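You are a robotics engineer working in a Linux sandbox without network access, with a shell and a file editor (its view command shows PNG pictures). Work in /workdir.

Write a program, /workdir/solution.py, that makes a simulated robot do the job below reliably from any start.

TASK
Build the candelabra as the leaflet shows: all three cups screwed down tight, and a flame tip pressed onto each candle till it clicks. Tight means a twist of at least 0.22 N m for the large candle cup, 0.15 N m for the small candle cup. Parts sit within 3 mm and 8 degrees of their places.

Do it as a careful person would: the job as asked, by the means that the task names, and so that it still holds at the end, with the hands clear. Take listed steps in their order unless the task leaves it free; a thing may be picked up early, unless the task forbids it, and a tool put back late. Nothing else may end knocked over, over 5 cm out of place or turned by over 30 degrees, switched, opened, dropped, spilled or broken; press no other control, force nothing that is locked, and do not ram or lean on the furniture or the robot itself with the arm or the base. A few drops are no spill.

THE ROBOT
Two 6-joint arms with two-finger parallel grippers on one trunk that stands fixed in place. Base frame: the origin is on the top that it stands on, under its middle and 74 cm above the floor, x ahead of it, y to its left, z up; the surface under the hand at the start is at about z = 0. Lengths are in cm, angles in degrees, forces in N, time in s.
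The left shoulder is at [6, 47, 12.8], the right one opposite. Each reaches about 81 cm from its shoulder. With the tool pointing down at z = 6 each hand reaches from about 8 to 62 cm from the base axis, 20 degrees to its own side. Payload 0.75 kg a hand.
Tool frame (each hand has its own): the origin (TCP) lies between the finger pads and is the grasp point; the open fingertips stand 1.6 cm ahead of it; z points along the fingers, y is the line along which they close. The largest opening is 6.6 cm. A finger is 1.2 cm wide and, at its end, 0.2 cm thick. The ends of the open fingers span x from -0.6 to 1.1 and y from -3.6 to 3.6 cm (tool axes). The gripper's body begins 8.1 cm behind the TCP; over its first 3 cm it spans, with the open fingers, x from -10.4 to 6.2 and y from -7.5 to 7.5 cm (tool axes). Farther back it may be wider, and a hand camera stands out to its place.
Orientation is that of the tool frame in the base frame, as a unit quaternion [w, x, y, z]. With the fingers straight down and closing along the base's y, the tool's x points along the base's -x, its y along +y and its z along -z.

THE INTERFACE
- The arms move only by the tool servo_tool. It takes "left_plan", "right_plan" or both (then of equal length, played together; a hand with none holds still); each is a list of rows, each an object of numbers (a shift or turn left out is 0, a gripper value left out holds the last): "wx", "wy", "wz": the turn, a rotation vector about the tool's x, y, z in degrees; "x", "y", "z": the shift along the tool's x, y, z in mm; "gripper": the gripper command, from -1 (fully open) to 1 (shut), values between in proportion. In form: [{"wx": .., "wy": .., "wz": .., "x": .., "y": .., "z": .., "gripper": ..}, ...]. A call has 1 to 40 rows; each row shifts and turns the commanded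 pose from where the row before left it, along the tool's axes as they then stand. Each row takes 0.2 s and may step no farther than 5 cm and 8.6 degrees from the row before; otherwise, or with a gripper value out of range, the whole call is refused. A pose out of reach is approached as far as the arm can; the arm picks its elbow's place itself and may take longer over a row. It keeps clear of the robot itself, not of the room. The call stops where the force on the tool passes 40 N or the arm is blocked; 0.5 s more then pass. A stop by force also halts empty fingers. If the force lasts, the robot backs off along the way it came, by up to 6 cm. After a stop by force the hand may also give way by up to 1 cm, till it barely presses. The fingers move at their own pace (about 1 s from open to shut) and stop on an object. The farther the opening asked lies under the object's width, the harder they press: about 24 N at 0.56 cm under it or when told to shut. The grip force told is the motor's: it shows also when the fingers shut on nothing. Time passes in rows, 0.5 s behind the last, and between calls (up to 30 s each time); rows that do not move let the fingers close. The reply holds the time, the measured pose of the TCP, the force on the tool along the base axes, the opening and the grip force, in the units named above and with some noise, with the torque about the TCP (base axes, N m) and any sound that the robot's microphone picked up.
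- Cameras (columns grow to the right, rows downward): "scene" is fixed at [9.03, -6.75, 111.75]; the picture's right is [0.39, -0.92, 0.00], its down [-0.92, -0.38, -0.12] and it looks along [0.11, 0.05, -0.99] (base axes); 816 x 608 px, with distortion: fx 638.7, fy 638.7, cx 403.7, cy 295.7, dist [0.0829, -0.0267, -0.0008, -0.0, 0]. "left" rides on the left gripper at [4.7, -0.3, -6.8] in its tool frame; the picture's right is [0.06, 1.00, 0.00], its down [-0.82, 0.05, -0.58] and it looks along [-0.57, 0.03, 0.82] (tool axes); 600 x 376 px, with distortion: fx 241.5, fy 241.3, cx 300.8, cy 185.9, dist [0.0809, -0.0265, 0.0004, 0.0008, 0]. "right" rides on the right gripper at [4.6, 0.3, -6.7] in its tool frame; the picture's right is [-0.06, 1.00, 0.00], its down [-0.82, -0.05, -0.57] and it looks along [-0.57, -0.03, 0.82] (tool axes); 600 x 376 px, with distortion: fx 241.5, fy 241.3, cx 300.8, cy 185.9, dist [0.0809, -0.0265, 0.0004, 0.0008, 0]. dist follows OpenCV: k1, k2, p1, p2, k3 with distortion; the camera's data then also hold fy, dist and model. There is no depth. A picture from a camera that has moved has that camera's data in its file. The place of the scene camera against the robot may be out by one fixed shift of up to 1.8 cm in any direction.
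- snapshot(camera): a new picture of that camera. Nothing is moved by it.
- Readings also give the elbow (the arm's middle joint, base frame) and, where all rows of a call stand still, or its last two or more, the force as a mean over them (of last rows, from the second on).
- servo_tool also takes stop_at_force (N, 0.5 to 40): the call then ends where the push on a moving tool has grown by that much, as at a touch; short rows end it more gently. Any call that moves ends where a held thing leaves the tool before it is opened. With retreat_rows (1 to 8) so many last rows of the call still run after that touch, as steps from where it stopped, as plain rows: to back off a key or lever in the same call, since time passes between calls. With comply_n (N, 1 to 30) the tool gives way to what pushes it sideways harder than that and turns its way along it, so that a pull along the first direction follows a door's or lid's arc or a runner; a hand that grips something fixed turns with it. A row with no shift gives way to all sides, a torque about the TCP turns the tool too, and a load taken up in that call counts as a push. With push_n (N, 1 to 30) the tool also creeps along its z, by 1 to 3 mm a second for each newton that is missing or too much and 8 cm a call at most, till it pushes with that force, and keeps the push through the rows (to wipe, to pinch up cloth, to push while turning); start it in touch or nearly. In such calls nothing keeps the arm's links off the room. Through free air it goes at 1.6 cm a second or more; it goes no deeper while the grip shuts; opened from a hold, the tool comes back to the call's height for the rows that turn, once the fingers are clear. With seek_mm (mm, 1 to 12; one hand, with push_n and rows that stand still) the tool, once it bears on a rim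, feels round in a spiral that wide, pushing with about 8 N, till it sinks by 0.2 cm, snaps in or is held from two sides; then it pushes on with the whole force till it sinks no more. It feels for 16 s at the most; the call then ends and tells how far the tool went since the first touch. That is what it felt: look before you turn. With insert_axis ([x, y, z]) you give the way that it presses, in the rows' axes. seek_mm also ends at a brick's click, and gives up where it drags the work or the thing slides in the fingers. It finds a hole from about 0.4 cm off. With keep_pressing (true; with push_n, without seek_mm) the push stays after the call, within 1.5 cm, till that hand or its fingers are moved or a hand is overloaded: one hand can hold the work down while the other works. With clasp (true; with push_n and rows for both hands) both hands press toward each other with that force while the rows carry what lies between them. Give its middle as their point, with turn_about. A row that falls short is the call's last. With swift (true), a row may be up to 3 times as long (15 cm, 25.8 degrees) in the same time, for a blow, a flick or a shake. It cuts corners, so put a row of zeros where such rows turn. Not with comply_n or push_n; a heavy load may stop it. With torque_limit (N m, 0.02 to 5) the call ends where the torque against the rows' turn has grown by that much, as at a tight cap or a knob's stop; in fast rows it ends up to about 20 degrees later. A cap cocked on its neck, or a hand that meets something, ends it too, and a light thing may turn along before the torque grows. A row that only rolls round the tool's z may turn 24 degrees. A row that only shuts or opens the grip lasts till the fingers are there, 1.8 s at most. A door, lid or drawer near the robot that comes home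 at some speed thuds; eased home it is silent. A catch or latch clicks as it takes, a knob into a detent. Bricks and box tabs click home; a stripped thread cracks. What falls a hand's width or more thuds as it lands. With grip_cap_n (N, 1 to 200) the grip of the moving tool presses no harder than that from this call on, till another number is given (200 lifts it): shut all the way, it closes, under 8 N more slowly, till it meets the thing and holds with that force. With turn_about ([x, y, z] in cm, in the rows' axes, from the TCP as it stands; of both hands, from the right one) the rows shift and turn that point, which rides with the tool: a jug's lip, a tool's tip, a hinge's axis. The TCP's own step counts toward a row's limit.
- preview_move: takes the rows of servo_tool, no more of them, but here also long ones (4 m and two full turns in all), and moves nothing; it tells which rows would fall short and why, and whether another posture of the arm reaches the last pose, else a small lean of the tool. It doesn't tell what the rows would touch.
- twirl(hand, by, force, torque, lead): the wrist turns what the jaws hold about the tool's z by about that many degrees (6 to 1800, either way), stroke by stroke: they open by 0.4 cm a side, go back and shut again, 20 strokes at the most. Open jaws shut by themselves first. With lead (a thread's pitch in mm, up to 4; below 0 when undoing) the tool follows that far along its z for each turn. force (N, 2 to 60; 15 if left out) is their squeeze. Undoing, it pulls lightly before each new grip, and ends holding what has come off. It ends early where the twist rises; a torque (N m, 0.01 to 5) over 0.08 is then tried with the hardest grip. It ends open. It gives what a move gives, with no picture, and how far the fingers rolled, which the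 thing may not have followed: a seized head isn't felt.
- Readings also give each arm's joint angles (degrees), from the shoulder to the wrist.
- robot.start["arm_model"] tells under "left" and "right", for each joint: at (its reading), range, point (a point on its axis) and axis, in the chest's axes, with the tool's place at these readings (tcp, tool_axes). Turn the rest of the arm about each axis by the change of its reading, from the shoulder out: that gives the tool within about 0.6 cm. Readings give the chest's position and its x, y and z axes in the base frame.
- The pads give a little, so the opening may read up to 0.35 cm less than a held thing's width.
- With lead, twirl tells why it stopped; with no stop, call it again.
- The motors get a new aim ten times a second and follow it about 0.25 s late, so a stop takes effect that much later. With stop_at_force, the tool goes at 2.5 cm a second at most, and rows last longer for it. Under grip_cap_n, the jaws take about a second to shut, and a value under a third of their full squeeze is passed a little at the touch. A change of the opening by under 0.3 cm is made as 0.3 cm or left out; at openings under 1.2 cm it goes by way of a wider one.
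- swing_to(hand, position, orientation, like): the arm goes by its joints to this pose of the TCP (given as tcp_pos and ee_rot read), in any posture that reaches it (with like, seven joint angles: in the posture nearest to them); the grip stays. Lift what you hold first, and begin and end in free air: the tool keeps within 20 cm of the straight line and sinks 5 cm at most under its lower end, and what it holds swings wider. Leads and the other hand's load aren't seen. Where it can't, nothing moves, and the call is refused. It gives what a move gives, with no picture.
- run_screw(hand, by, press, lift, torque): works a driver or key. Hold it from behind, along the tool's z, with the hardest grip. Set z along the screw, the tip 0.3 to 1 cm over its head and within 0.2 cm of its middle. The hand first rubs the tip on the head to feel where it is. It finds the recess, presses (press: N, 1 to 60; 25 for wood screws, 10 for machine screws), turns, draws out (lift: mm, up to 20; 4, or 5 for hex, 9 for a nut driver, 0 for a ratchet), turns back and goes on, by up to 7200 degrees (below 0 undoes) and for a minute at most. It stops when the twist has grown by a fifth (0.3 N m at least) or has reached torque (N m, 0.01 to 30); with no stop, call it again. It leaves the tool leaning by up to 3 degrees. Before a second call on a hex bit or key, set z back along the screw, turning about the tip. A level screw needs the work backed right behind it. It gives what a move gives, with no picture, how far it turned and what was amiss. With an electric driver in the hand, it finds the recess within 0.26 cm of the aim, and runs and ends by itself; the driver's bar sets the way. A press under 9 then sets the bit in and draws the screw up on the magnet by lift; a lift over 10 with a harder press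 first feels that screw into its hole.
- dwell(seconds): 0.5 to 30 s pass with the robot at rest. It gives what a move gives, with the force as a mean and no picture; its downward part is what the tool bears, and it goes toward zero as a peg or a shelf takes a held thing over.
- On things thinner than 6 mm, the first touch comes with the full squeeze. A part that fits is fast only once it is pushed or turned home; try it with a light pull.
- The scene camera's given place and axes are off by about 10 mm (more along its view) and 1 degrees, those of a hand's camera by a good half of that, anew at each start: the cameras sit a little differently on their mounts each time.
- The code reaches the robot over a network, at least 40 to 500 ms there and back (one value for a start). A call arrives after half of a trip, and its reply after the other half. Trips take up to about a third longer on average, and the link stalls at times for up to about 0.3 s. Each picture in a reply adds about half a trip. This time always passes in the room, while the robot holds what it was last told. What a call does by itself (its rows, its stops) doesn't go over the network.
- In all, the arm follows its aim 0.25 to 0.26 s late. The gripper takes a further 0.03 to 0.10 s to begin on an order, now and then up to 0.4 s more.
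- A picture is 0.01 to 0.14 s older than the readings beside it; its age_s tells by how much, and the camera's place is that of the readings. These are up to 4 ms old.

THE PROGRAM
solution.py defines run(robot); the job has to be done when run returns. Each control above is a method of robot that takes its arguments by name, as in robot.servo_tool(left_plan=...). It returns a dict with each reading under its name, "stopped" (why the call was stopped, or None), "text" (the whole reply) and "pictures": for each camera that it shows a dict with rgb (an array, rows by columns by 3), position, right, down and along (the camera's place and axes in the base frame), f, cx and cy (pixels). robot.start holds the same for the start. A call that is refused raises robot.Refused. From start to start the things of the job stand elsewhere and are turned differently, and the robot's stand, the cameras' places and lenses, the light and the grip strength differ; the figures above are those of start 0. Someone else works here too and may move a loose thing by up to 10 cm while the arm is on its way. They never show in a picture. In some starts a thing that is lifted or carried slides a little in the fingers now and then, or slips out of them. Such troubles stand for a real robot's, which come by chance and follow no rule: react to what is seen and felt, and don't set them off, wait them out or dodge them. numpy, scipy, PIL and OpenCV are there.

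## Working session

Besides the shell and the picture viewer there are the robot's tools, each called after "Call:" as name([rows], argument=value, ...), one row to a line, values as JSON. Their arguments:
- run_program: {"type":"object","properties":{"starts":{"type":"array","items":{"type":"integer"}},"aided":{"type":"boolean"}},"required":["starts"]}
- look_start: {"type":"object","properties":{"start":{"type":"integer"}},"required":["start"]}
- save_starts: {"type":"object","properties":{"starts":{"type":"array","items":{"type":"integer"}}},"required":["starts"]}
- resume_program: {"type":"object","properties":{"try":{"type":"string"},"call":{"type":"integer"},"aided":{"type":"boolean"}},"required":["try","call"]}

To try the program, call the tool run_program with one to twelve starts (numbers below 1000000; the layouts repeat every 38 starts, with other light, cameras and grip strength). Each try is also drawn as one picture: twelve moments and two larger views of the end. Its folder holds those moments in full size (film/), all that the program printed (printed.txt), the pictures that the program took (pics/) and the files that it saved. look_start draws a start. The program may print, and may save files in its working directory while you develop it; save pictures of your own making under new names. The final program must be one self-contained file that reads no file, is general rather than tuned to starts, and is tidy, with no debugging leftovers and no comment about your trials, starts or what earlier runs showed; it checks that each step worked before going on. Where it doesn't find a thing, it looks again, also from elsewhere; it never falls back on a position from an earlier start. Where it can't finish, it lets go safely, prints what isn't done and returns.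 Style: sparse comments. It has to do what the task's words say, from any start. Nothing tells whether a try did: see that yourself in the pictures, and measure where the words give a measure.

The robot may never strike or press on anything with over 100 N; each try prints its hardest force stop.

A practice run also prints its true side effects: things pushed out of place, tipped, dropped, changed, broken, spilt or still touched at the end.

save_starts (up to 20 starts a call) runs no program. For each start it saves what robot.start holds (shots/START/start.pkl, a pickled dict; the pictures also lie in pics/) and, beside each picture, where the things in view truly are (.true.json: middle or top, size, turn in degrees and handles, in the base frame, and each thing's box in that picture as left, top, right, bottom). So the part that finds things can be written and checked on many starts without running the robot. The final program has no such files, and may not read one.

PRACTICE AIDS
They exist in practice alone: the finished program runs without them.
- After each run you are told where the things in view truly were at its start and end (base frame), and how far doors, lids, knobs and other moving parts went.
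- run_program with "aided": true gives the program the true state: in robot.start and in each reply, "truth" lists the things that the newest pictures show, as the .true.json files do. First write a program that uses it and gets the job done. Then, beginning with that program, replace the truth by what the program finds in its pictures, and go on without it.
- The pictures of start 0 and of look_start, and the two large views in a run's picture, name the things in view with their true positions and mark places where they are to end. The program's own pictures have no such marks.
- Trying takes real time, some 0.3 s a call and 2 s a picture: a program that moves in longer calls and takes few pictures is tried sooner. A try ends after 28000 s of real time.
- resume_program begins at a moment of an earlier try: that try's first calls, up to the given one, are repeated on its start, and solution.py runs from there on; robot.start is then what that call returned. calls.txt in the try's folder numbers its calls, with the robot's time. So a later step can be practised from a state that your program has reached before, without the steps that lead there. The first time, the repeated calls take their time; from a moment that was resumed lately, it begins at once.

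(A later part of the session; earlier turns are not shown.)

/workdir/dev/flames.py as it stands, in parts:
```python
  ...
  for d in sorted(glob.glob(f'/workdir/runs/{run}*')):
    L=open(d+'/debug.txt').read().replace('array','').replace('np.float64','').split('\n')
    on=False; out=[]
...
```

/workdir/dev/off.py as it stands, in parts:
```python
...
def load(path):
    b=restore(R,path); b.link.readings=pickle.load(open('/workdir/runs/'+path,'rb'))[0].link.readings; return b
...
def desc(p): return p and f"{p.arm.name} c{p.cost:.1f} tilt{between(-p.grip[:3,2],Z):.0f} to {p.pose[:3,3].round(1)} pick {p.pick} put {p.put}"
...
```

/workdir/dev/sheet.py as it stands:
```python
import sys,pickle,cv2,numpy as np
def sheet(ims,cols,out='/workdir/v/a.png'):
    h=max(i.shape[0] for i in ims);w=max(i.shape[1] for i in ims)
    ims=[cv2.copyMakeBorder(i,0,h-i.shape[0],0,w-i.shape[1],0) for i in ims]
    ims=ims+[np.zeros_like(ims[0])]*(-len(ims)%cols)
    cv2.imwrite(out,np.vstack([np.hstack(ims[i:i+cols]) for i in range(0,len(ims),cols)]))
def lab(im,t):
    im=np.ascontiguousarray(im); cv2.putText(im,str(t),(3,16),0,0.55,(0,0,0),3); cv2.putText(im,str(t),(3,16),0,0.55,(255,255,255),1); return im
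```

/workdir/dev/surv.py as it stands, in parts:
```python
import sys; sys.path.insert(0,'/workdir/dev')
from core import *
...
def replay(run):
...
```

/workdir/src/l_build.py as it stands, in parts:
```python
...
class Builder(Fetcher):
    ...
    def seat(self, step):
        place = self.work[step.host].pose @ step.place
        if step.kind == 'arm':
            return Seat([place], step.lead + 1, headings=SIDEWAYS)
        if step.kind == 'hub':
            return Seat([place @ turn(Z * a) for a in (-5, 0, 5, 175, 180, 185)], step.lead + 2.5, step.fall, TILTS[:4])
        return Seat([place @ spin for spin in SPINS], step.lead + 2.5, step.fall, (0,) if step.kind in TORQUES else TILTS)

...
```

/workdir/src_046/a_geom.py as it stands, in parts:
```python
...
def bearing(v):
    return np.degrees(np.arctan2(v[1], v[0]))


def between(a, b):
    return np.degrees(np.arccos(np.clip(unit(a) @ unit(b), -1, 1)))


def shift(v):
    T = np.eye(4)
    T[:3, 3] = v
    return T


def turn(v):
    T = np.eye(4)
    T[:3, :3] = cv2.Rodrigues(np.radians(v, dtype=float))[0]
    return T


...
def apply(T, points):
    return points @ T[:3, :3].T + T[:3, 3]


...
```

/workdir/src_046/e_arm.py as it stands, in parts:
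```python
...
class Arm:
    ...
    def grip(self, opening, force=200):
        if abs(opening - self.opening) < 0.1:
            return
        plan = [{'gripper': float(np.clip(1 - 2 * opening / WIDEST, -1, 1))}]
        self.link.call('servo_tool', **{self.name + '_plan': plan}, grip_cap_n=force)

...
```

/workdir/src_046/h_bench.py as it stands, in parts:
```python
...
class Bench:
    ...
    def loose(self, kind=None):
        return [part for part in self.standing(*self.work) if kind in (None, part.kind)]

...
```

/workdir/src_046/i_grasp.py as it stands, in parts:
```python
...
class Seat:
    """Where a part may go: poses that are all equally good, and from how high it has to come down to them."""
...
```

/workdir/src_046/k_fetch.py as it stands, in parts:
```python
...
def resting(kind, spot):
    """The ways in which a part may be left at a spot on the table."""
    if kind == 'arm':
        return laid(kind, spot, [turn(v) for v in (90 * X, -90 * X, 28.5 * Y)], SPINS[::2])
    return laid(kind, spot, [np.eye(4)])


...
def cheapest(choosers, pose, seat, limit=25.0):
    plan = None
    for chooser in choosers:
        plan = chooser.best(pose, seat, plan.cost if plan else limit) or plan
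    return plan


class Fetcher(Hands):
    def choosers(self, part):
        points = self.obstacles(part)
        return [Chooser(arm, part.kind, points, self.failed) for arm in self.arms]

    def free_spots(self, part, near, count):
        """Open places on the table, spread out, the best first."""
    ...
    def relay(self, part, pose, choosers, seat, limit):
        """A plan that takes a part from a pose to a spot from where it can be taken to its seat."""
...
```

```bash
cd /workdir && cat src/d_vision.py src/f_plan.py
```

```text
# ---------------------------------------------------------------- fitting shapes to pictures

FINE = 4


class Var:
    """An uncertain link in a chain of poses: its value, and the spread about where it began."""

    def __init__(self, T=np.eye(4), shift_spread=0.0, turn_spread=0.0):
        self.T = self.prior = T
        self.spread = np.r_[np.ones(3) * shift_spread, np.ones(3) * turn_spread]


@contextlib.contextmanager
def spreads(links, factor):
    """Lets these links be that much looser for a while."""
    before = [var.spread for var in links]
    for var in links:
        var.spread = var.spread * factor
    try:
        yield
    finally:
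        for var, spread in zip(links, before):
            var.spread = spread


def resolve(chain):
    T, links = np.eye(4), []
    for link in chain:
        T = T @ (link.T if isinstance(link, Var) else link)
        if isinstance(link, Var) and link.spread.any():
            links.append((link, T))
    return T, links


class Body:
    """Shapes, each at its offset, at the end of a chain of poses. With a margin it only hides others.

    Its edges are not sought farther than reach pixels from where they are expected.
    """

    def __init__(self, shapes, chain, margin=None, reach=99):
        self.shapes, self.chain, self.margin, self.reach = shapes, chain, margin, reach

    @property
    def pose(self):
        return resolve(self.chain)[0]


class Sight:
    """A picture, the chain that leads to its camera, and the bodies to look for in it."""

    def __init__(self, picture, chain, bodies=()):
        self.chain, self.bodies, self.rgb = chain, list(bodies), picture['rgb']
        self.focal = np.array([picture['f'], picture.get('fy', picture['f'])])
        self.centre = np.array([picture['cx'], picture['cy']])
        self.lens = np.array(picture.get('dist', np.zeros(5)), float)
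        self.size = np.array(self.rgb.shape[1::-1])
        self.smooth = cv2.GaussianBlur(self.rgb.astype(np.float32), (0, 0), 0.6)

    @property
    def pose(self):
        return resolve(self.chain)[0]

    def project(self, points, camera=None):
        Q = apply(inv(self.pose if camera is None else camera), points)
        x, y = np.moveaxis(Q[..., :2] / np.maximum(Q[..., 2:], 1e-3), -1, 0)
        r2 = np.minimum(x * x + y * y, 2.6)
        k1, k2, p1, p2, k3 = self.lens
        k = 1 + r2 * (k1 + r2 * (k2 + r2 * k3))
        return np.stack([x * k + 2 * p1 * x * y + p2 * (r2 + 2 * x * x),
                         y * k + p1 * (r2 + 2 * y * y) + 2 * p2 * x * y], -1) * self.focal + self.centre

    def rays(self, pixels):
        pixels = np.asarray(pixels, float)
        K = np.array([[self.focal[0], 0, self.centre[0]], [0, self.focal[1], self.centre[1]], Z])
        flat = cv2.undistortPointsIter(pixels.reshape(-1, 1, 2), K, self.lens, None, None, (3, 20, 1e-7))
        return unit(np.insert(flat.reshape(pixels.shape), 2, 1, -1)) @ self.pose[:3, :3].T

    def on_plane(self, pixels, height):
        eye, rays = self.pose[:3, 3], self.rays(pixels)
        return eye + rays * (height - eye[2]) / np.minimum(rays[..., 2:], -0.02)

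    def inside(self, pixels, border=3):
        return ((pixels > border) & (pixels < self.size - 1 - border)).all(-1)

    def sees(self, points):
        camera = self.pose
        seen = self.inside(self.project(points, camera)) & (unit(points - camera[:3, 3]) @ camera[:3, 2] > 0.4)
        seen[seen] = ~self.hidden(points[seen], [body for body in self.bodies if body.margin is not None])
        return seen

    def showing(self, bodies):
        view = copy.copy(self)
        view.bodies = self.bodies + list(bodies)
        return view

    def hidden(self, points, bodies):
        eye = self.pose[:3, 3]
        out = np.zeros(len(points), bool)
        for body in bodies:
            T = body.pose
            for shape, offset in body.shapes:
                back = inv(T @ offset)
                extra = () if body.margin is None or not isinstance(shape, Hull) else (body.margin,)
                out[~out] = shape.hides(apply(back, points[~out]), apply(back, eye), *extra)
        return out

    def outline(self, body, others=None, spacing=2.5):
        """The body's edges that can be seen, in its own frame, each followed by its tone."""
        T, camera = body.pose, self.pose
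        rows = []
        for shape, offset in body.shapes:
            eye = apply(inv(T @ offset), camera[:3, 3])
            E = shape.edges(eye, spacing * norm(eye - shape.cloud.mean(0)) / self.focal[0])
            rows.append(np.column_stack([apply(offset, E[:, :3]), E[:, 3:6] @ offset[:3, :3].T,
                                         E[:, 6:9] @ offset[:3, :3].T, E[:, 9], np.tile(shape.tone, (len(E), 1))]))
        E = np.vstack(rows)
        P = apply(T, E[:, :3])
        keep = self.inside(self.project(P, camera)) & ((P - camera[:3, 3]) @ camera[:3, 2] > 1)
        keep[keep] = ~self.hidden(P[keep], self.bodies if others is None else [body, *others])
        return E[keep]

    def trace(self, T, E):
        """Places, pixels, outward normals in the picture, and pixels gained per cm, of edges at pose T."""
        P = apply(T, E[:, :3])
        pixels = self.project(P[:, None] + np.vstack([np.zeros(3), np.eye(3) * 0.01]))
        slope = (pixels[:, 1:] - pixels[:, :1]) * 100
        tangent, outward = (np.einsum('ni,nij->nj', E[:, k:k + 3] @ T[:3, :3].T, slope) for k in (3, 6))
        normal = unit(tangent[:, ::-1] * [1, -1])
        normal *= np.where((normal * outward).sum(1) < 0, -1, 1)[:, None]
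        return P, pixels[:, 0], normal, np.einsum('nij,nj->ni', slope, normal)

    def scan(self, body, moves, count):
        """Those shifts of a body, out of a grid of them, at which most of its edges meet edges in the picture."""
        P, _, normal, _ = self.trace(body.pose, self.outline(body, spacing=4))
        pixels = self.project(P + moves.reshape(-1, 1, 3))
        contrast = norm(sample(self.smooth, pixels + normal) - sample(self.smooth, pixels - normal), axis=2)
        support = np.minimum(contrast, 20).mean(1).reshape(moves.shape[:-1])
        peaks = support == ndimage.maximum_filter(support, 5)
        return moves[peaks][np.argsort(-support[peaks])[:count]]

    def measure(self, pixels, normal, reach, tones):
        """Offset to the nearest clear edge along each normal, and how far to trust it.

        A wide search takes only edges with the right tone on their inner side.
        """
        t = np.arange(-reach - 1, reach + 1.01, 0.5)
        colour = sample(self.smooth, pixels[:, None] + normal[:, None] * t[:, None], cv2.INTER_CUBIC)
        step, t = norm((colour[:, 2:] - colour[:, :-2]) * [0.7, 0.8, 1.3], axis=2), t[1:-1]
        if reach > FINE:
            level = np.einsum('ntc,nc->nt', np.log(colour.clip(0) + 8), tones)
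            step = np.where(tones.any(1, keepdims=True), (level[:, :-2] - level[:, 2:]).clip(0), step / 2)
        peak = np.zeros_like(step)
        peak[:, 1:-1] = (step[:, 1:-1] >= step[:, 2:]) & (step[:, 1:-1] > step[:, :-2])
        i = np.arange(len(step))
        j = (peak * np.minimum(step, 30) * np.exp(-(t / reach) ** 2)).argmax(1).clip(1, len(t) - 2)
        a, b, c = step[i, j - 1], step[i, j], step[i, j + 1]
        offset = t[j] + 0.25 * (a - c) / np.minimum(a - 2 * b + c, -1e-6) * peak[i, j]
        return offset, ((b - 3) / 10).clip(0, 1) * peak[i, j]


def sample(image, pixels, mode=cv2.INTER_LINEAR):
    pixels = pixels.astype(np.float32)
    return cv2.remap(image, pixels[..., 0], pixels[..., 1], mode, borderMode=cv2.BORDER_REPLICATE)


class Fit:
    """Moves every free link until the bodies' edges lie on the edges in the sights."""

    def __init__(self, sights, reaches=(6, 4, 3, 2, 1.5, 1.5)):
        self.pairs = [(s, b) for s in sights for b in s.bodies if b.margin is None]
        self.columns = {}
        for sight, body in self.pairs:
            for var, _ in resolve(sight.chain)[1] + resolve(body.chain)[1]:
                self.columns.setdefault(var, 6 * len(self.columns))
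        self.size = 6 * len(self.columns)
        spread = np.concatenate([var.spread for var in self.columns])
        self.stiffness = np.maximum(spread, 1e-5) ** -2.0
        for k, reach in enumerate(reaches):
            if k % 3 == 0:
                self.edges = [s.outline(b) for s, b in self.pairs]
            self.improve(reach)

    def lever(self, chain, points, gains):
        J = np.zeros((len(points), self.size))
        for var, T in resolve(chain)[1]:
            k = self.columns.get(var)
            if k is not None:
                J[:, k:k + 3] += gains @ T[:3, :3]
                J[:, k + 3:k + 6] += np.radians(np.cross(points - T[:3, 3], gains) @ T[:3, :3])
        return J

    def improve(self, widest):
        blocks = []
        for (sight, body), E in zip(self.pairs, self.edges):
            if len(E):
                P, pixels, normal, gains = sight.trace(body.pose, E)
                reach = min(widest, body.reach)
                offset, trust = sight.measure(pixels, normal, reach, E[:, 10:])
                worth = np.maximum(E[:, 9], 0.4 * (reach <= FINE))
                J = self.lever(body.chain, P, gains) - self.lever(sight.chain, P, gains)
                used = np.flatnonzero(J.any(0))
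                blocks.append((sight, body, J[:, used], used, offset, trust * worth, worth))
        pull = -np.concatenate([twist(inv(var.prior) @ var.T) for var in self.columns]) * self.stiffness
        step = np.zeros(self.size)
        for k in range(4):
            H, g = np.diag(self.stiffness), pull.copy()
            for _, body, J, used, offset, trust, _ in blocks:
                reach = min(widest, body.reach)
                weight = trust / (1 + ((offset - J @ step[used]) / (0.3 * reach)) ** 2) ** (1 if k else 0.5)
                weight = weight / (0.6 * reach) ** 2
                H[np.ix_(used, used)] += J.T @ (J * weight[:, None])
                g[used] += J.T @ (weight * offset)
            step = np.linalg.solve(H, g)
        for var, k in self.columns.items():
            var.T = var.T @ motion(step[k:k + 6])
        self.information = H
        self.hits = [(s, b, (trust * (abs(offset - J @ step[used]) < 0.7)).sum(), most.sum())
                     for s, b, J, used, offset, trust, most in blocks]

    def score(self, *bodies):
        """The share of the expected edges that were found."""
        rows = [(h, n) for _, body, h, n in self.hits if body in bodies or not bodies]
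        return sum(h for h, _ in rows) / (sum(n for _, n in rows) + 5)

    def doubt(self, chain, other, point):
        """Standard deviations along x, y and z of a point on one chain against another chain."""
        P = np.tile(point, (3, 1))
        J = self.lever(chain, P, np.eye(3)) - self.lever(other, P, np.eye(3))
        return np.sqrt(np.diag(J @ np.linalg.solve(self.information, J.T)))
# ---------------------------------------------------------------- keeping clear of things

def box_distance(points, boxes):
    """The least distance from some boxes to points given as three rows, below zero inside."""
    beyond = np.maximum(boxes[:, :, :1] - points, points - boxes[:, :, 1:])
    return (np.sqrt((np.maximum(beyond, 0) ** 2).sum(1)) + np.minimum(beyond.max(1), 0)).min(initial=99)


def seen_from(T, points):
    return T[:3, :3].T @ (points - T[:3, 3:])


class Blocked(Trouble):
    """There is no way to a posture."""


class Space:
    """Tells how much room an arm has among some points, and finds ways through them."""

    def __init__(self, arm, points, opening=None, load=None):
        self.arm, self.points, self.tall = arm, points.T.copy(), points[points[:, 2] > 8].T.copy()
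        self.fingers = fingers(arm.opening if opening is None else opening)
        self.extremes = np.vstack([apply(T, hull.points) for hull, T in self.fingers + HOUSING])
        if load is not None:
            self.fingers = self.fingers + [(Hull(load[ConvexHull(load).vertices][::3]), np.eye(4))]
            self.extremes = np.vstack([self.extremes, self.fingers[-1][0].points])
        self.span = max(10, norm(load, axis=1).max() + 4) if load is not None else 10

    def gaps(self, T):
        """Room round the fingers with their load, and round the gripper's housing."""
        near = self.points.compress(((self.points - apply(T, -9 * Z)[:, None]) ** 2).sum(0) < (self.span + 12) ** 2, 1)
        near = seen_from(T, near)
        front = near.compress((abs(near) < self.span).all(0), 1)
        heights = apply(T, self.extremes)[:, 2]
        low = self.extremes[:, 2] > -3
        return (min(heights[low].min(), *(hull.distance(front - F[:3, 3:]) for hull, F in self.fingers)),
                min(heights[~low].min(), box_distance(near, BOXES)))

    def forearm_gap(self, q):
        T = self.arm.frame(q, 3)
        return min(box_distance(seen_from(T, self.tall), FOREARM), apply(T, 30 * Z)[2] - 4)

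    def room(self, q):
        return min(*self.gaps(self.arm.frame(q)), self.forearm_gap(q))

    def open_between(self, a, b, margin, ends):
        """Whether a straight move has the margin; round the ends it may be as tight as they are."""
        sweep = abs(b - a) @ [1.0, 1.0, 0.9, 0.3, 0.4, 0.2] + 1e-6
        t = 0
        while True:
            q = a + (b - a) * min(t, 1)
            need = min(margin, *(tight - 0.2 + 0.05 * norm(q - end) for end, tight in ends))
            spare = self.room(q) - need
            if spare < 0 or t >= 1:
                return spare >= 0
            t += np.clip(spare, 1.0, 4.0) / sweep

    def route(self, goal):
        """Joint positions that lead to goal, with as wide a margin as can be had."""
        for margin in (2.0, 1.2, 0.6):
            path = self.search(self.arm.joints, goal, margin)
            if path:
                return path
        raise Blocked(f'the {self.arm.name} arm finds no free way')

    def search(self, start, goal, margin):
        ends = [(q, self.room(q)) for q in (start, goal)]

        def leg(a, b):
            stops = [a, *wrist_crossing(a, b), b]
            return stops[1:] if all(self.open_between(p, q, margin, ends) for p, q in zip(stops, stops[1:])) else None

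        direct = leg(start, goal)
        if direct:
            return direct
        dice = np.random.default_rng(0)
        trees = [[(start, [start])], [(goal, [goal])]]
        for attempt in range(400):
            grown, other = trees[attempt % 2], trees[1 - attempt % 2]
            q, trail = grown[dice.integers(len(grown)) if attempt > 20 else 0]
            if dice.random() < 0.25:
                T = shift(dice.uniform(0, 14) * Z) @ self.arm.frame(q) @ shift(-dice.uniform(0, 8) * Z)
                new = nearest(self.arm.solutions(T), q)
                if new is None:
                    continue
            else:
                new = q + (other[0][0] - q) * dice.uniform(0, 0.6) + dice.normal(size=6) * [12, 8, 8, 10, 10, 10]
                new = new - np.array([0, 22, 4, 0, 0, 0]) * dice.random()
                new = np.clip(new, LIMITS[0] + [0, 0, 25, 5, 5, 5], LIMITS[1] - 8)
            if abs(new[4]) < 12 or self.room(new) < margin or not leg(q, new):
                continue
            grown.append((new, trail + [new]))
            for q, rest in sorted(other, key=lambda node: norm(node[0] - new))[:3]:
                if leg(new, q):
                    stops = (trail + [new] + rest[::-1])[::-1 if attempt % 2 else 1]
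                    path, i = [], 0
                    while i < len(stops) - 1:
                        j = next((j for j in range(len(stops) - 1, i + 1, -1) if leg(stops[i], stops[j])), i + 1)
                        path, i = path + wrist_crossing(stops[i], stops[j]) + [stops[j]], j
                    return path
        return None


def wrist_crossing(a, b):
    """Two stops that take the wrist through straight by its middle joint alone."""
    if a[4] * b[4] >= 0:
        return []
    middle = a + (b - a) * a[4] / (a[4] - b[4])
    return [np.r_[middle[:4], np.sign(q[4]) * 9, middle[5]] for q in (a, b)]


def strain(q):
    """How ill a posture suits fine work: stretched, wrist near straight, or near a joint's end."""
    spare = np.minimum(q - LIMITS[0], LIMITS[1] - q)
    return (max(0, 60 - q[2]) / 20) ** 2 + (max(0, 28 - abs(q[4])) / 8) ** 2 + ((20 - spare).clip(0) ** 2).sum() / 200
```

```bash
cd /workdir && cat > /tmp/fs.py <<'E'
import sys; sys.path.insert(0,'/workdir/dev')
from surv import *
for run in sys.argv[1:]:
    last=[]
    core.note=lambda w,*a: last.append(a[0]) if w=='bundle' else None
    b=replay(run); f=last[-1]
    print(run,' '.join(f'{100*h/(n+5):.0f}/{n:.0f}' for s,bd,h,n in f.hits if bd.shapes is SHAPES['foot']),flush=True)
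E
(python3 /tmp/fs.py 046_start102 046_start92 046_start97 > /tmp/o1 2>&1 &) ; python3 /tmp/fs.py 046_start105 046_start100 046_start104 > /tmp/o2 2>&1; sleep 5; cat /tmp/o1 /tmp/o2
```

```text
046_start102 75/236 77/256 68/314 77/275 78/252 15/336 5/388 8/256 19/24 15/179
046_start92 80/170 79/122 70/164 89/86 84/306 85/256 84/197 86/266
046_start105 73/269 77/272 73/331 79/290 72/32 77/268 92/318 8/381 12/276 15/64
046_start100 86/94 68/116 72/212 63/256 89/76 88/151 87/215 83/178 86/288
046_start104 69/80 74/236 70/241 66/295 77/265 83/271 78/283 81/327 81/377 83/204 76/28 85/150
```

```bash
cd /workdir && grep -n "PLAN arm\|resight arm\|TROUBLE" runs/046_start98/debug.txt | sed -E 's/array//g; s/np.float64//g; s/ +/ /g; s/\[ /[/g; s/ \]/]/g; s/[()]//g' | cut -c1-210 | head -40
```

```text
124:#634 PLAN arm [29.74 6.97 0.74] left True cost 3.33 tilt 80.0 fall 0.0 [24.87 -9.18 10.22] [-63. 39. 72. 13. 76. -146.] [-55. 29. 98. -117. 42. -41.]
125:#638 resight arm 0.66 [29.66 7.29 0.72] tilt 91.39 [[29.5, 7.2, 0.7], -7.0, 90]
126:#642 resight arm 0.7 [29.64 7.29 0.74] tilt 91.78 [[29.5, 7.2, 0.7], -7.0, 90]
180:#726 PLAN arm [44.63 2.68 1.53] left False cost 1.51 tilt 55.0 fall 0.0 [25.99 10.29 0.24] [-52. 44. 66. 14. 46. -23.] [-61. 24. 102. -29. 59. 112.]
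181:#729 resight arm 0.75 [44.62 2.74 1.5] tilt 27.93 [[44.2, 2.8, 1.5], -31.0, 29]
182:#733 resight arm 0.58 [44.64 2.74 1.51] tilt 28.54 [[44.2, 2.8, 1.5], -31.0, 29]
186:#763 resight arm 0.73 [21.71 7.82 1.51] tilt 30.42 [[21.8, 8.0, 1.5], -150.0, 29]
187:#763 PLAN arm [21.71 7.82 1.59] left False cost 1.56 tilt 55.0 fall 0.0 [25.99 10.29 0.24] [-62. 23. 102. -28. 57. 110.] [-61. 24. 102. -29. 59. 112.]
188:#766 resight arm 0.71 [21.65 7.78 1.56] tilt 30.87 [[21.8, 8.0, 1.5], -150.0, 29]
189:#770 resight arm 0.65 [21.7 7.84 1.6] tilt 31.6 [[21.8, 8.0, 1.5], -150.0, 29]
192:#783 TROUBLE the left hand lost its load | play < push < creep < lift < fetch < bring < fit < attempt
195:#790 PLAN arm [22.23 8.2 1.55] left False cost 1.51 tilt 55.0 fall 0.0 [28.6 7.99 0.24] [-61. 24. 101. -28. 59. 114.] [-60. 30. 91. -21. 75. 134.]
196:#792 resight arm 0.74 [22.24 8.28 1.52] tilt 28.38 [[22.3, 8.4, 1.5], -153.0, 29]
197:#796 resight arm 0.72 [22.3 8.29 1.52] tilt 29.15 [[22.3, 8.4, 1.5], -153.0, 29]
201:#826 resight arm 0.49 [23.57 8.06 1.52] tilt 36.34 [[24.0, 8.0, 1.5], 179.0, 29]
202:#826 PLAN arm [23.57 8.06 1.78] left False cost 1.5 tilt 55.0 fall 0.0 [28.6 7.99 0.24] [-63. 27. 95. -16. 69. 130.] [-60. 30. 91. -21. 75. 134.]
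203:#829 resight arm 0.76 [23.84 8.05 1.77] tilt 35.93 [[24.0, 8.0, 1.5], 179.0, 29]
204:#833 resight arm 0.7 [23.87 8.03 1.76] tilt 35.03 [[24.0, 8.0, 1.5], 179.0, 29]
208:#863 resight arm 0.62 [24.23 8.08 1.93] tilt 42.49 [[24.6, 8.0, 1.5], 179.0, 29]
209:#863 PLAN arm [24.23 8.08 1.96] left False cost 1.57 tilt 55.0 fall 0.0 [28.6 7.99 0.24] [-64. 24. 98. -11. 63. 127.] [-60. 30. 91. -21. 75. 134.]
210:#866 resight arm 0.63 [24.3 8.01 1.95] tilt 42.21 [[24.6, 8.0, 1.5], 179.0, 29]
211:#870 resight arm 0.56 [24.3 8.02 1.95] tilt 41.92 [[24.6, 8.0, 1.5], 179.0, 29]
215:#900 resight arm 0.56 [24.19 7.98 1.69] tilt 40.38 [[24.6, 8.0, 1.5], 177.0, 29]
216:#900 PLAN arm [24.19 7.98 1.9] left False cost 1.54 tilt 55.0 fall 0.0 [28.6 7.99 0.24] [-64. 26. 96. -12. 66. 130.] [-60. 30. 91. -21. 75. 134.]
217:#903 resight arm 0.66 [24.37 7.98 1.89] tilt 40.0 [[24.6, 8.0, 1.5], 177.0, 29]
218:#907 resight arm 0.66 [24.41 8. 1.89] tilt 39.8 [[24.6, 8.0, 1.5], 177.0, 29]
222:#937 resight arm 0.47 [23.65 7.88 1.28] tilt 38.54 [[24.4, 7.9, 1.5], 177.0, 29]
223:#937 PLAN arm [23.65 7.88 1.85] left False cost 1.51 tilt 55.0 fall 0.0 [28.6 7.99 0.24] [-64. 27. 95. -13. 68. 130.] [-60. 30. 91. -21. 75. 134.]
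224:#940 resight arm 0.68 [24.32 7.87 1.84] tilt 37.38 [[24.4, 7.9, 1.5], 177.0, 29]
225:#944 resight arm 0.7 [24.25 7.86 1.81] tilt 37.09 [[24.4, 7.9, 1.5], 177.0, 29]
229:#974 resight arm 0.47 [24. 8.06 1.5] tilt 37.12 [[24.5, 8.1, 1.5], 179.0, 29]
230:#974 PLAN arm [24. 8.06 1.81] left False cost 1.5 tilt 55.0 fall 0.0 [28.6 7.99 0.24] [-63. 27. 95. -15. 68. 130.] [-60. 30. 91. -21. 75. 134.]
231:#977 resight arm 0.66 [24.24 8.07 1.79] tilt 36.78 [[24.5, 8.1, 1.5], 179.0, 29]
232:#981 resight arm 0.67 [24.26 8.06 1.79] tilt 36.19 [[24.5, 8.1, 1.5], 179.0, 29]
236:#1011 resight arm 0.76 [24.37 8.03 1.58] tilt 31.57 [[24.5, 8.0, 1.5], 179.0, 29]
237:#1011 TROUBLE the arm does not come within reach | fetch < bring < fit < attempt
240:#1018 PLAN arm [24.46 7.9 1.55] right True cost 8.58 tilt 0.0 fall 0.0 [21.26 -8.97 10.21] [85. 49. 57. -30. 75. 4.] [77. 7. 94. 1. 79. -11.]
241:#1022 resight arm 0.77 [24.67 7.91 1.54] tilt 28.67 [[24.5, 8.0, 1.5], 179.0, 29]
242:#1026 resight arm 0.82 [24.65 7.92 1.52] tilt 28.47 [[24.5, 8.0, 1.5], 179.0, 29]
```

```bash
cd /workdir && cat /tmp/o1 && cat > /tmp/rl.py <<'E'
import sys; sys.path.insert(0,'/workdir/dev')
from off import *
b=load('046_start98/ck_7.pkl')
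part=b.loose('arm')[0]; seat=b.seat(STEPS[7]); ch=b.choosers(part)
print(desc(cheapest(ch,part.pose,seat)))
t=time.time(); r=b.relay(part,part.pose,ch,seat,25); print(desc(r),time.time()-t)
for spot in b.free_spots(part, b.site[:3,3]*[1,0,0], 8):
    rows=[]
    for T in resting('arm',spot):
        p=cheapest(ch,T,seat,9)
        if p:
            c=apply(T,CENTRES['arm'])
            o=cheapest(ch,part.pose,Seat([T]),12)
            pert=[cheapest(ch,shift(c+v)@turn(Z*a)@shift(-c)@T,seat,12) for v,a in (((.5,0,0),4),((-.5,0,0),-4),((0,.5,0),-4),((0,-.5,0),4))]
            rows.append(f"{between(T[:3,2],Z):.0f}/{bearing(T[:,0]):.0f}:{p.arm.name[0]}{p.cost:.1f} t{between(-p.grip[:3,2],Z):.0f} [{' '.join('%.1f'%q.cost if q else '-' for q in pert)}] o{o.cost if o else -1:.1f}")
    print(spot,rows)
E
python3 /tmp/rl.py
```

```text
046_start102 75/236 77/256 68/314 77/275 78/252 15/336 5/388 8/256 19/24 15/179
046_start92 80/170 79/122 70/164 89/86 84/306 85/256 84/197 86/266
None
left c1.5 tilt55 to [26.  10.3  0.2] pick [-51.92  43.7   65.72  14.22  46.43 -23.27] put [-60.72  23.87 101.71 -29.43  58.79 111.7 ] 2.740508556365967
[22.  8.  0.] ['90/-120:r5.0 t80 [4.9 5.2 5.6 4.8] o-1.0', '90/-90:r4.4 t65 [4.3 4.5 4.4 4.4] o-1.0', '90/-60:r4.4 t65 [3.7 4.4 4.4 3.8] o-1.0', '90/0:l3.2 t45 [3.4 3.1 3.1 3.5] o-1.0', '90/30:l4.3 t80 [4.3 4.3 4.3 4.3] o-1.0', '90/60:l3.1 t45 [3.1 3.2 3.2 3.1] o-1.0', '90/90:l2.9 t45 [2.9 2.9 2.9 2.8] o-1.0', '90/120:l4.3 t80 [4.3 4.3 4.3 4.3] o-1.0', '90/150:l3.3 t45 [4.3 4.3 3.1 4.0] o-1.0', '90/180:l4.4 t80 [4.5 4.3 4.3 4.6] o-1.0', '90/-120:l4.5 t80 [4.6 4.5 4.4 4.7] o-1.0', '90/-90:l2.8 t45 [2.7 2.8 2.8 2.7] o-1.0', '90/-60:l3.0 t45 [3.3 2.8 3.0 2.9] o-1.0', '90/-30:l2.9 t45 [2.9 2.9 3.0 2.9] o-1.0', '28/0:l6.7 t15 [6.4 7.1 7.0 6.5] o1.5', '28/30:l6.5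 t15 [6.5 6.5 6.5 6.5] o1.5', '28/60:l7.0 t15 [7.0 6.9 6.9 7.0] o1.5', '28/90:l7.1 t15 [7.1 7.0 - 6.7] o1.6', '28/120:l8.9 t15 [- 8.0 7.8 -] o1.7', '28/150:l7.5 t15 [6.9 8.2 8.5 6.8] o1.4', '28/180:l6.2 t15 [6.3 6.2 6.2 6.4] o1.5', '28/-150:r6.1 t15 [9.0 - 6.6 9.0] o1.5', '28/-120:r8.7 t0 [- 8.7 8.5 -] o1.5']
[16.  6.  0.] ['90/-150:r6.7 t80 [7.3 8.1 7.1 9.8] o-1.0', '90/-30:r5.1 t80 [5.3 4.7 4.7 5.4] o-1.0', '90/0:l4.2 t45 [4.3 3.6 3.5 4.3] o-1.0', '90/30:l4.3 t80 [4.3 4.3 4.3 4.3] o-1.0', '90/60:l3.0 t45 [3.0 3.1 3.1 3.6] o-1.0', '90/90:l4.3 t80 [4.3 4.3 4.3 4.3] o-1.0', '90/120:l4.5 t80 [4.5 4.6 4.5 4.6] o-1.0', '90/150:l4.5 t80 [4.5 5.8 4.5 4.7] o-1.0', '90/-150:l5.0 t80 [4.7 6.4 5.3 4.7] o-1.0', '90/-120:l4.4 t80 [4.4 4.4 4.4 4.5] o-1.0', '90/-90:l2.7 t45 [2.7 2.9 2.7 2.7] o-1.0', '90/-60:l2.8 t45 [2.8 2.8 2.8 2.8] o-1.0', '90/-30:l2.9 t45 [3.0 2.9 2.9 3.0] o-1.0', '28/0:l7.0 t15 [6.2 - - 6.3] o1.9', '28/30:l6.1 t15 [6.1 6.0 6.0 6.1] o1.9', '28/60:l6.2 t15 [6.2 6.1 6.2 6.1] o1.5', '28/90:l6.3 t15 [6.3 6.2 6.2 6.3] o1.9', '28/150:l6.4 t15 [6.3 6.9 7.1 6.3] o1.5']
[28.  6.  0.] ['90/-120:r5.1 t65 [4.6 6.0 - 4.4] o-1.0', '90/-90:r4.1 t45 [3.5 4.4 4.0 3.8] o-1.0', '90/0:l3.6 t45 [3.4 3.9 4.3 3.1] o-1.0', '90/30:l4.3 t80 [4.3 4.3 4.3 4.3] o-1.0', '90/60:l3.2 t45 [3.1 3.3 3.3 3.1] o-1.0', '90/90:l2.9 t45 [2.9 2.9 2.9 2.9] o-1.0', '90/120:l3.2 t45 [2.8 4.3 3.6 2.8] o-1.0', '90/150:l4.3 t80 [4.3 4.3 4.3 4.4] o-1.0', '90/180:l4.5 t80 [4.5 4.5 4.4 4.6] o-1.0', '90/-120:l4.6 t80 [4.6 4.7 4.6 4.6] o-1.0', '90/-90:l4.4 t80 [4.4 4.4 4.4 4.4] o-1.0', '90/-60:l2.8 t45 [2.8 2.8 2.8 2.8] o-1.0', '90/-30:l4.3 t80 [4.3 4.3 4.3 4.3] o-1.0', '28/30:l6.4 t15 [6.5 6.3 6.4 6.4] o1.5', '28/120:l7.6 t15 [8.2 7.2 7.2 8.4] o1.8', '28/150:r6.0 t15 [5.9 6.7 7.3 6.2] o1.5', '28/180:r6.0 t15 [5.7 6.2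 6.2 5.7] o1.5']
[20. 14.  0.] ['90/-90:r5.5 t65 [4.9 - - 4.7] o-1.0', '90/-60:r4.2 t65 [4.2 4.3 4.3 4.2] o-1.0', '90/-30:r4.1 t65 [- 3.7 3.6 5.2] o-1.0', '90/0:l3.2 t45 [3.3 3.2 3.2 3.4] o-1.0', '90/30:l4.3 t80 [4.3 4.3 4.3 4.3] o-1.0', '90/60:l3.2 t45 [3.1 3.2 3.3 3.1] o-1.0', '90/90:l2.9 t45 [2.9 2.9 2.9 2.9] o-1.0', '90/120:l4.3 t80 [4.3 4.3 3.5 4.3] o-1.0', '90/150:l4.3 t80 [2.7 4.3 4.3 2.7] o-1.0', '90/180:l4.4 t80 [4.5 3.2 3.4 4.6] o-1.0', '90/-150:l4.8 t80 [4.8 4.8 4.8 4.8] o-1.0', '90/-120:l2.9 t45 [2.8 3.0 3.0 2.8] o-1.0', '90/-90:l2.7 t45 [2.8 2.7 2.7 2.7] o-1.0', '90/-60:l3.1 t45 [3.7 2.8 3.1 3.1] o-1.0', '90/-30:l2.9 t45 [2.9 2.9 2.9 2.9] o-1.0', '28/0:l6.5 t15 [6.5 6.5 6.5 6.5] o1.6', '28/30:l6.7 t15 [6.9 6.5 6.5 6.9] o1.5', '28/90:l6.8 t15 [6.8 6.8 7.4 6.5] o1.5', '28/150:l7.4 t15 [6.9 8.0 - 6.8] o1.5', '28/180:l6.5 t15 [6.3 6.5 6.4 6.3] o1.5', '28/-150:l6.7 t15 [6.9 6.5 6.5 7.2] o1.5', '28/-120:r8.3 t0 [8.3 8.5 8.4 8.4] o1.6', '28/-90:r7.0 t15 [6.2 - - 6.3] o1.8', '28/-30:l6.6 t15 [6.4 - 7.3 6.6] o1.6']
[14. 12.  0.] ['90/0:r4.2 t65 [5.0 4.2 4.2 5.0] o-1.0', '90/-30:r4.4 t65 [4.2 5.0 4.7 4.2] o-1.0', '90/0:l4.0 t45 [4.3 3.6 3.5 4.3] o-1.0', '90/30:l4.3 t80 [4.2 4.3 4.3 4.0] o-1.0', '90/60:l3.0 t45 [3.0 3.1 3.1 3.0] o-1.0', '90/90:l4.3 t80 [3.7 4.3 4.3 4.3] o-1.0', '90/120:l4.3 t80 [4.3 4.3 4.3 4.3] o-1.0', '90/150:l4.4 t80 [4.4 4.4 4.4 4.5] o-1.0', '90/180:l5.0 t80 [5.1 4.9 4.8 7.1] o-1.0', '90/-150:l4.9 t80 [4.7 5.7 5.0 4.7] o-1.0', '90/-120:l2.7 t45 [2.7 2.8 2.8 2.7] o-1.0', '90/-90:l2.7 t45 [2.7 2.7 2.7 2.7] o-1.0', '90/-60:l2.8 t45 [2.8 2.8 2.8 2.8] o-1.0', '90/-30:l3.0 t45 [3.0 2.9 2.9 3.0] o-1.0', '28/0:l6.0 t15 [6.0 6.0 6.0 6.0] o1.6', '28/30:l6.1 t15 [6.1 6.0 6.0 6.1] o1.6', '28/60:l6.1 t15 [6.1 6.1 6.1 6.1] o1.6', '28/90:l6.3 t15 [6.3 6.3 6.3 6.3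] o1.5', '28/150:l6.5 t15 [6.6 6.7 6.9 6.8] o1.4', '28/180:l6.8 t15 [7.9 6.7 6.8 10.2] o1.5', '28/-90:r8.5 t0 [8.6 8.7 8.6 8.6] o1.9']
[40.  2.  0.] ['90/0:r4.3 t65 [4.3 3.9 3.9 4.4] o-1.0', '90/30:r4.1 t45 [7.7 3.4 3.5 4.9] o-1.0', '90/0:l3.6 t45 [4.3 3.3 3.2 3.4] o-1.0', '90/30:l4.3 t80 [4.3 4.3 4.3 4.3] o-1.0', '90/60:l3.6 t45 [3.2 4.2 4.3 3.1] o-1.0', '90/90:l2.9 t45 [2.9 2.9 2.9 2.9] o-1.0', '90/120:l4.3 t80 [4.3 4.3 4.3 4.3] o-1.0', '90/150:l5.0 t80 [5.3 4.8 4.6 5.5] o-1.0', '90/-30:l3.1 t45 [3.1 3.1 3.6 2.8] o-1.0', '28/90:l6.6 t15 [6.6 6.6 6.6 6.6] o3.0', '28/120:l7.0 t15 [7.0 7.0 7.0 7.1] o5.7', '28/180:l6.1 t15 [6.1 6.2 6.2 6.1] o2.9', '28/-90:r8.8 t0 [8.9 6.3 6.4 6.3] o1.5', '28/-60:r8.7 t0 [8.8 6.0 6.1 8.7] o1.4', '28/-30:r7.3 t15 [- - 6.9 9.0] o1.5']
[34.  4.  0.] ['90/0:r4.6 t65 [4.7 - 4.6 4.8] o-1.0', '90/30:r3.3 t45 [3.3 3.3 3.3 3.3] o-1.0', '90/0:l4.3 t80 [4.3 4.3 4.3 4.3] o-1.0', '90/30:l4.3 t80 [4.3 4.3 4.3 4.3] o-1.0', '90/60:l3.3 t45 [3.1 3.7 3.8 3.1] o-1.0', '90/90:l2.9 t45 [2.9 2.9 2.9 2.9] o-1.0', '90/120:l4.3 t80 [4.3 4.3 4.3 4.3] o-1.0', '90/150:l4.3 t80 [4.3 4.3 4.3 4.4] o-1.0', '90/180:l4.8 t80 [4.9 4.7 4.6 5.2] o-1.0', '90/-150:l6.4 t80 [7.3 6.1 5.8 7.7] o-1.0', '90/-120:l6.4 t80 [6.5 6.5 5.9 7.1] o-1.0', '90/-90:l5.2 t80 [5.2 5.3 5.1 5.3] o-1.0', '90/-60:l4.1 t45 [3.5 4.5 4.4 3.4] o-1.0', '90/-30:l3.3 t45 [4.3 3.0 3.1 3.3] o-1.0', '28/60:l6.5 t15 [6.6 6.5 6.5 6.6] o1.8', '28/180:l6.2 t15 [6.2 6.2 6.2 6.2] o1.7', '28/-90:r6.3 t15 [6.2 - - 6.3] o1.6', '28/-60:r6.0 t15 [7.5 5.8 5.8 6.6] o1.4']
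[18. 20.  0.] ['90/-30:r3.3 t45 [3.4 4.6 3.6 3.5] o-1.0', '90/0:l3.2 t45 [3.3 3.1 3.1 3.3] o-1.0', '90/30:l4.3 t80 [4.3 4.3 4.3 4.3] o-1.0', '90/60:l3.2 t45 [3.1 3.3 4.3 3.1] o-1.0', '90/90:l2.9 t45 [2.9 3.1 3.0 2.8] o-1.0', '90/120:l2.8 t45 [2.7 2.8 2.8 2.7] o-1.0', '90/150:l4.3 t80 [4.3 4.3 4.3 4.3] o-1.0', '90/180:l3.1 t45 [3.2 3.0 3.0 3.3] o-1.0', '90/-150:l4.7 t55 [4.7 4.7 4.7 4.7] o-1.0', '90/-120:l2.9 t45 [2.8 2.9 3.0 2.8] o-1.0', '90/-90:l2.7 t45 [2.7 2.7 2.7 2.7] o-1.0', '90/-60:l2.9 t45 [3.2 2.8 2.9 2.9] o-1.0', '90/-30:l2.9 t45 [2.9 2.9 2.9 2.9] o-1.0', '28/0:l6.5 t15 [6.5 6.3 6.4 6.5] o1.6', '28/90:l6.6 t15 [6.6 6.6 6.9 6.4] o1.5', '28/180:l7.0 t15 [6.8 7.0 7.1 6.8] o1.5', '28/-150:l6.9 t15 [6.5 6.7 6.7 6.4] o1.5', '28/-120:r5.4 t15 [5.4 5.4 5.4 5.4] o1.6', '28/-90:r6.4 t15 [5.6 8.3 8.4 5.8] o1.9', '28/-60:l6.1 t15 [6.0 6.1 6.0 6.0] o2.0', '28/-30:l6.0 t15 [6.0 6.0 6.0 6.0] o1.6']
```

```bash
cd /workdir && python3 - <<'E'
import glob,json,collections
C=collections.Counter()
for n in range(38):
    S={}
    for f in glob.glob(f'shots/{n}/pics/*.true.json'):
        J=json.load(open(f)); J=J['things'] if isinstance(J,dict) else J
        for t in J:
            if 'arm' in t['name']: S[tuple(round(x) for x in t['centre'])]=(t.get('tilt'),round(t['centre'][2],1))
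    C.update(S.values())
print(C)
E
cat src/c_parts.py | sed -n 1,66p; cat src/a_geom.py | sed -n 1,96p
```

```text
Counter({(90, 0.7): 65, (0, 1.4): 38, (29, 1.5): 7, (72, 2.7): 1, (6, 3.1): 1, (12, 3.1): 1, (8, 3.1): 1})
# ---------------------------------------------------------------- the parts
# Each stands upright on its origin. A candle arm's origin is the end of its peg, and it reaches along x.

BORE, SOCKET, STUD = 0.43, 1.76, 6.36


def bored(*profile):
    return [(BORE, 0), *profile, (BORE, profile[-1][1])]


def turned(*lathes):
    return [(lathe, np.eye(4)) for lathe in lathes]


def pan(radius, bore):
    return turned(Lathe([(bore, 0), (1.05, 0), (radius, 0.43), (radius, 1.05), (radius - 0.16, 1.04),
                         (radius - 0.26, 0.56), (1.05, 0.34), (bore, 0.34)]))


def cup(radius, bore):
    return turned(Lathe([(bore, 0), (0.79, 0), (0.79, 0.68), (radius, 1.2), (radius, 3.05), (radius + 0.15, 3.32),
                         (radius + 0.15, 3.4), (1.13, 3.4), (1.13, 1.62), (0, 1.62), (0, 1), (bore, 1)]))


SHAPES = {
    'foot': turned(Lathe([(0, 0), (6, 0), (6, 0.6), (5.5, 0.92), (4.75, 1.2), (4.75, 1.42), (1.7, 2.5), (1.7, 3), (0, 3)]),
                   Lathe([(0, 3), (0.39, 3), (0.39, 19.6), (0.3, 19.7), (0, 19.7)], STEEL)),
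    'vase': turned(Lathe(bored((1.6, 0), (1.6, 0.4), (0.95, 0.8), (1.72, 1.8), (1.88, 2.5), (1.73, 3.1), (0.92, 4.25),
                               (1.3, 4.5), (1.3, 4.8)))),
    'bead': turned(Lathe(bored((0.9, 0), (1.45, 0.42), (1.6, 1), (1.45, 1.58), (0.9, 2)))),
    'hub': turned(Lathe(bored((2.5, 0), (2.7, 0.2), (2.7, 2.55), (2.5, 2.75))))
    + [(Hull(corners((-0.41, 0.41), (-0.41, 0.41), (2.74, 2.755)), DARK), shift(X * x)) for x in (SOCKET, -SOCKET)],
    'upper column': turned(Lathe(bored((1.1, 0), (1.1, 0.4), (0.75, 0.8), (1.04, 2), (1.05, 3.6), (0.76, 5),
                                       (1.1, 5.3), (1.1, 5.6)))),
    'large pan': pan(2.9, 0.44),
    'arm': turned(Hull(corners((-0.4, 0.4), (-0.4, 0.4), (0, 2.95))),
                  Tube([(0, 0, 2.95), (0.17, 0, 3.5), (0.53, 0, 3.8), (1.32, 0, 4.05), (3.42, 0, 2.99), (4.69, 0, 2.91),
                        (5.89, 0, 3.27), (STUD, 0, 3.9)], 0.38))
    + [(Lathe([(0, 3.79), (0.46, 3.79), (0.9, 4.2), (0.9, 5.18), (0, 5.18)]), shift(X * STUD)),
       (Lathe([(0, 5.18), (0.29, 5.18), (0.29, 6.63), (0, 6.63)], STEEL), shift(X * STUD))],
    'small pan': pan(2.3, 0.35),
    'large cup': cup(1.65, 0.4),
    'small cup': cup(1.35, 0.3),
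    'candle': turned(Lathe([(0, 0), (1, 0), (1, 6.15), (0, 6.15)], IVORY),
                     Lathe([(0, 6.15), (0.29, 6.15), (0.29, 6.72), (0, 6.72)], DARK)),
    'flame': turned(Lathe([(0, 0), (0.7, 0), (0.7, 1), (0.76, 1.42), (0.47, 2.25), (0.12, 3), (0, 3)])),
}


CLOUDS = {kind: np.vstack([apply(T, shape.cloud) for shape, T in shapes]) for kind, shapes in SHAPES.items()}

# The gripper in tool axes. A finger's y counts from the side of the opening.
FINGER_END = [(0.85, 0, 1.6), (-0.2, 0, 1.6)] + [(x, y, -2.5) for x in (1.68, -1.63) for y in (0.39, 1.75)]
FINGER_ROOT = FINGER_END[2:] + [(x, y, z) for x, z in ((2.9, -4), (2.9, -6.5), (-2.6, -5), (-2.4, -7))
                                for y in (0.45, 2.6)]
FINGERS = [[(Hull(np.array(points) * [1, side, 1], DARK), side) for side in (1, -1)]
           for points in (FINGER_END, FINGER_ROOT)]
BOXES = np.array([[(-2.4, 2.4), (-7.5, 7.5), (-9.4, -6.9)], [(-10.4, -2), (-2.4, 2.4), (-13.6, -8.3)],
                  [(2, 6.3), (-1.2, 1.2), (-9.5, -6)], [(-3.2, 3.2), (-3.5, 3.5), (-23, -9)]])
HOUSING = turned(*(Hull(corners(*box), DARK) for box in BOXES))
FOREARM = np.array([[(-3.5, 3.5), (-4, 4), (-4, 32)]])
WIDEST = 6.6


def fingers(opening, pieces=FINGERS):
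    return [(hull, shift(Y * side * opening / 2)) for piece in pieces for hull, side in piece]
"""Builds the candelabra. Lengths are in cm, angles in degrees, poses are 4x4 matrices."""
import collections
import contextlib
import copy
import functools
import itertools
import math

import cv2
import numpy as np
from numpy.linalg import norm
from scipy import ndimage, optimize
from scipy.spatial import ConvexHull, cKDTree
from scipy.spatial.transform import Rotation

X, Y, Z = np.eye(3)


def first(row):
    return row[0]


def unit(v):
    return v / np.maximum(norm(v, axis=-1, keepdims=True), 1e-12)


def wrap(angle):
    return (angle + 180) % 360 - 180


def bearing(v):
    return np.degrees(np.arctan2(v[1], v[0]))


def between(a, b):
    return np.degrees(np.arccos(np.clip(unit(a) @ unit(b), -1, 1)))


def shift(v):
    T = np.eye(4)
    T[:3, 3] = v
    return T


def turn(v):
    T = np.eye(4)
    T[:3, :3] = cv2.Rodrigues(np.radians(v, dtype=float))[0]
    return T


def motion(v):
    return shift(v[:3]) @ turn(v[3:])


def twist(T):
    return np.r_[T[:3, 3], Rotation.from_matrix(T[:3, :3]).as_rotvec(degrees=True)]


def inv(T):
    out = np.eye(4)
    out[:3, :3] = T[:3, :3].T
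    out[:3, 3] = -T[:3, 3] @ T[:3, :3]
    return out


def apply(T, points):
    return points @ T[:3, :3].T + T[:3, 3]


def placed(T, position):
    out = T.copy()
    out[:3, 3] = position
    return out


def aligned(T, axis):
    """T turned about its origin by the least angle that lays its z along axis."""
    return placed(turn(unit(np.cross(T[:3, 2], axis)) * between(T[:3, 2], axis)) @ T, T[:3, 3])


def blend(A, B, t):
    return A @ motion(twist(inv(A) @ B) * t)


def pointing(heading, tilt=0, roll=0):
    """Tool orientation: fingers down, then tilted toward the heading, then rolled."""
    return turn(Z * heading) @ turn(Y * (180 - tilt)) @ turn(Z * roll)


def corners(*spans):
    return np.array(list(itertools.product(*spans)), float)


def along(a, b, step):
    n = max(1, int(np.ceil(norm(b - a) / step)))
    return a + (b - a) * ((np.arange(n) + 0.5) / n)[:, None]
```

```bash
cd /workdir && python3 - <<'E'
import glob,json,collections
for n in range(38):
    S={}
    for f in glob.glob(f'shots/{n}/pics/*.true.json'):
        J=json.load(open(f)); J=J['things'] if isinstance(J,dict) else J
        for t in J:
            if 'arm' in t['name'] and t.get('tilt') not in (90,0): S[tuple(round(x) for x in t['centre'])]=(t['name'],t.get('tilt'),t['centre'],t['yaw'])
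    if S: print(n,list(S.values()))
E
python3 - <<'E'
import sys; sys.path.insert(0,'/workdir/dev')
from core import *
from scipy.spatial import ConvexHull
P=CLOUDS['arm']; H=ConvexHull(P)
# area-weighted centre approximates the centre of mass
c=P.mean(0); print(c)
out={}
for eq,s in zip(H.equations,H.simplices):
    n=eq[:3]; p=c-(c@n+eq[3])*n
    A=P[s]; w=np.linalg.lstsq(np.vstack([A.T,np.ones(3)]),np.r_[p,1],rcond=None)[0]
    if w.min()>-1e-6: print(n.round(2),round(-(c@n+eq[3]),2),'tilt',round(between(-n,Z),1))
E
```

```text
10 [('candle arm', 29, [44.3, 38.8, 1.5], 63.0)]
14 [('candle arm', 29, [27.2, 0.8, 1.5], -155.0)]
18 [('candle arm', 72, [35.8, 15.7, 2.7], 150.0)]
22 [('candle arm', 29, [44.2, 2.8, 1.5], -31.0)]
23 [('candle arm', 29, [42.6, 4.0, 1.5], 113.0)]
27 [('candle arm', 6, [38.1, 20.7, 3.1], 155.0)]
29 [('candle arm', 29, [45.6, 35.8, 1.5], 31.0)]
32 [('candle arm', 12, [39.2, 17.7, 3.1], 153.0)]
33 [('candle arm', 29, [34.7, 39.6, 1.5], 132.0)]
34 [('candle arm', 8, [37.6, 31.9, 3.1], -7.0)]
37 [('candle arm', 29, [47.5, 7.1, 1.5], 7.0)]
[ 4.03 -0.    3.78]
[ 0.47 -0.   -0.88] 1.63 tilt 28.0
[-0.07  1.   -0.  ] 0.7 tilt 90.0
[-0.07 -1.   -0.  ] 0.73 tilt 90.0
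```

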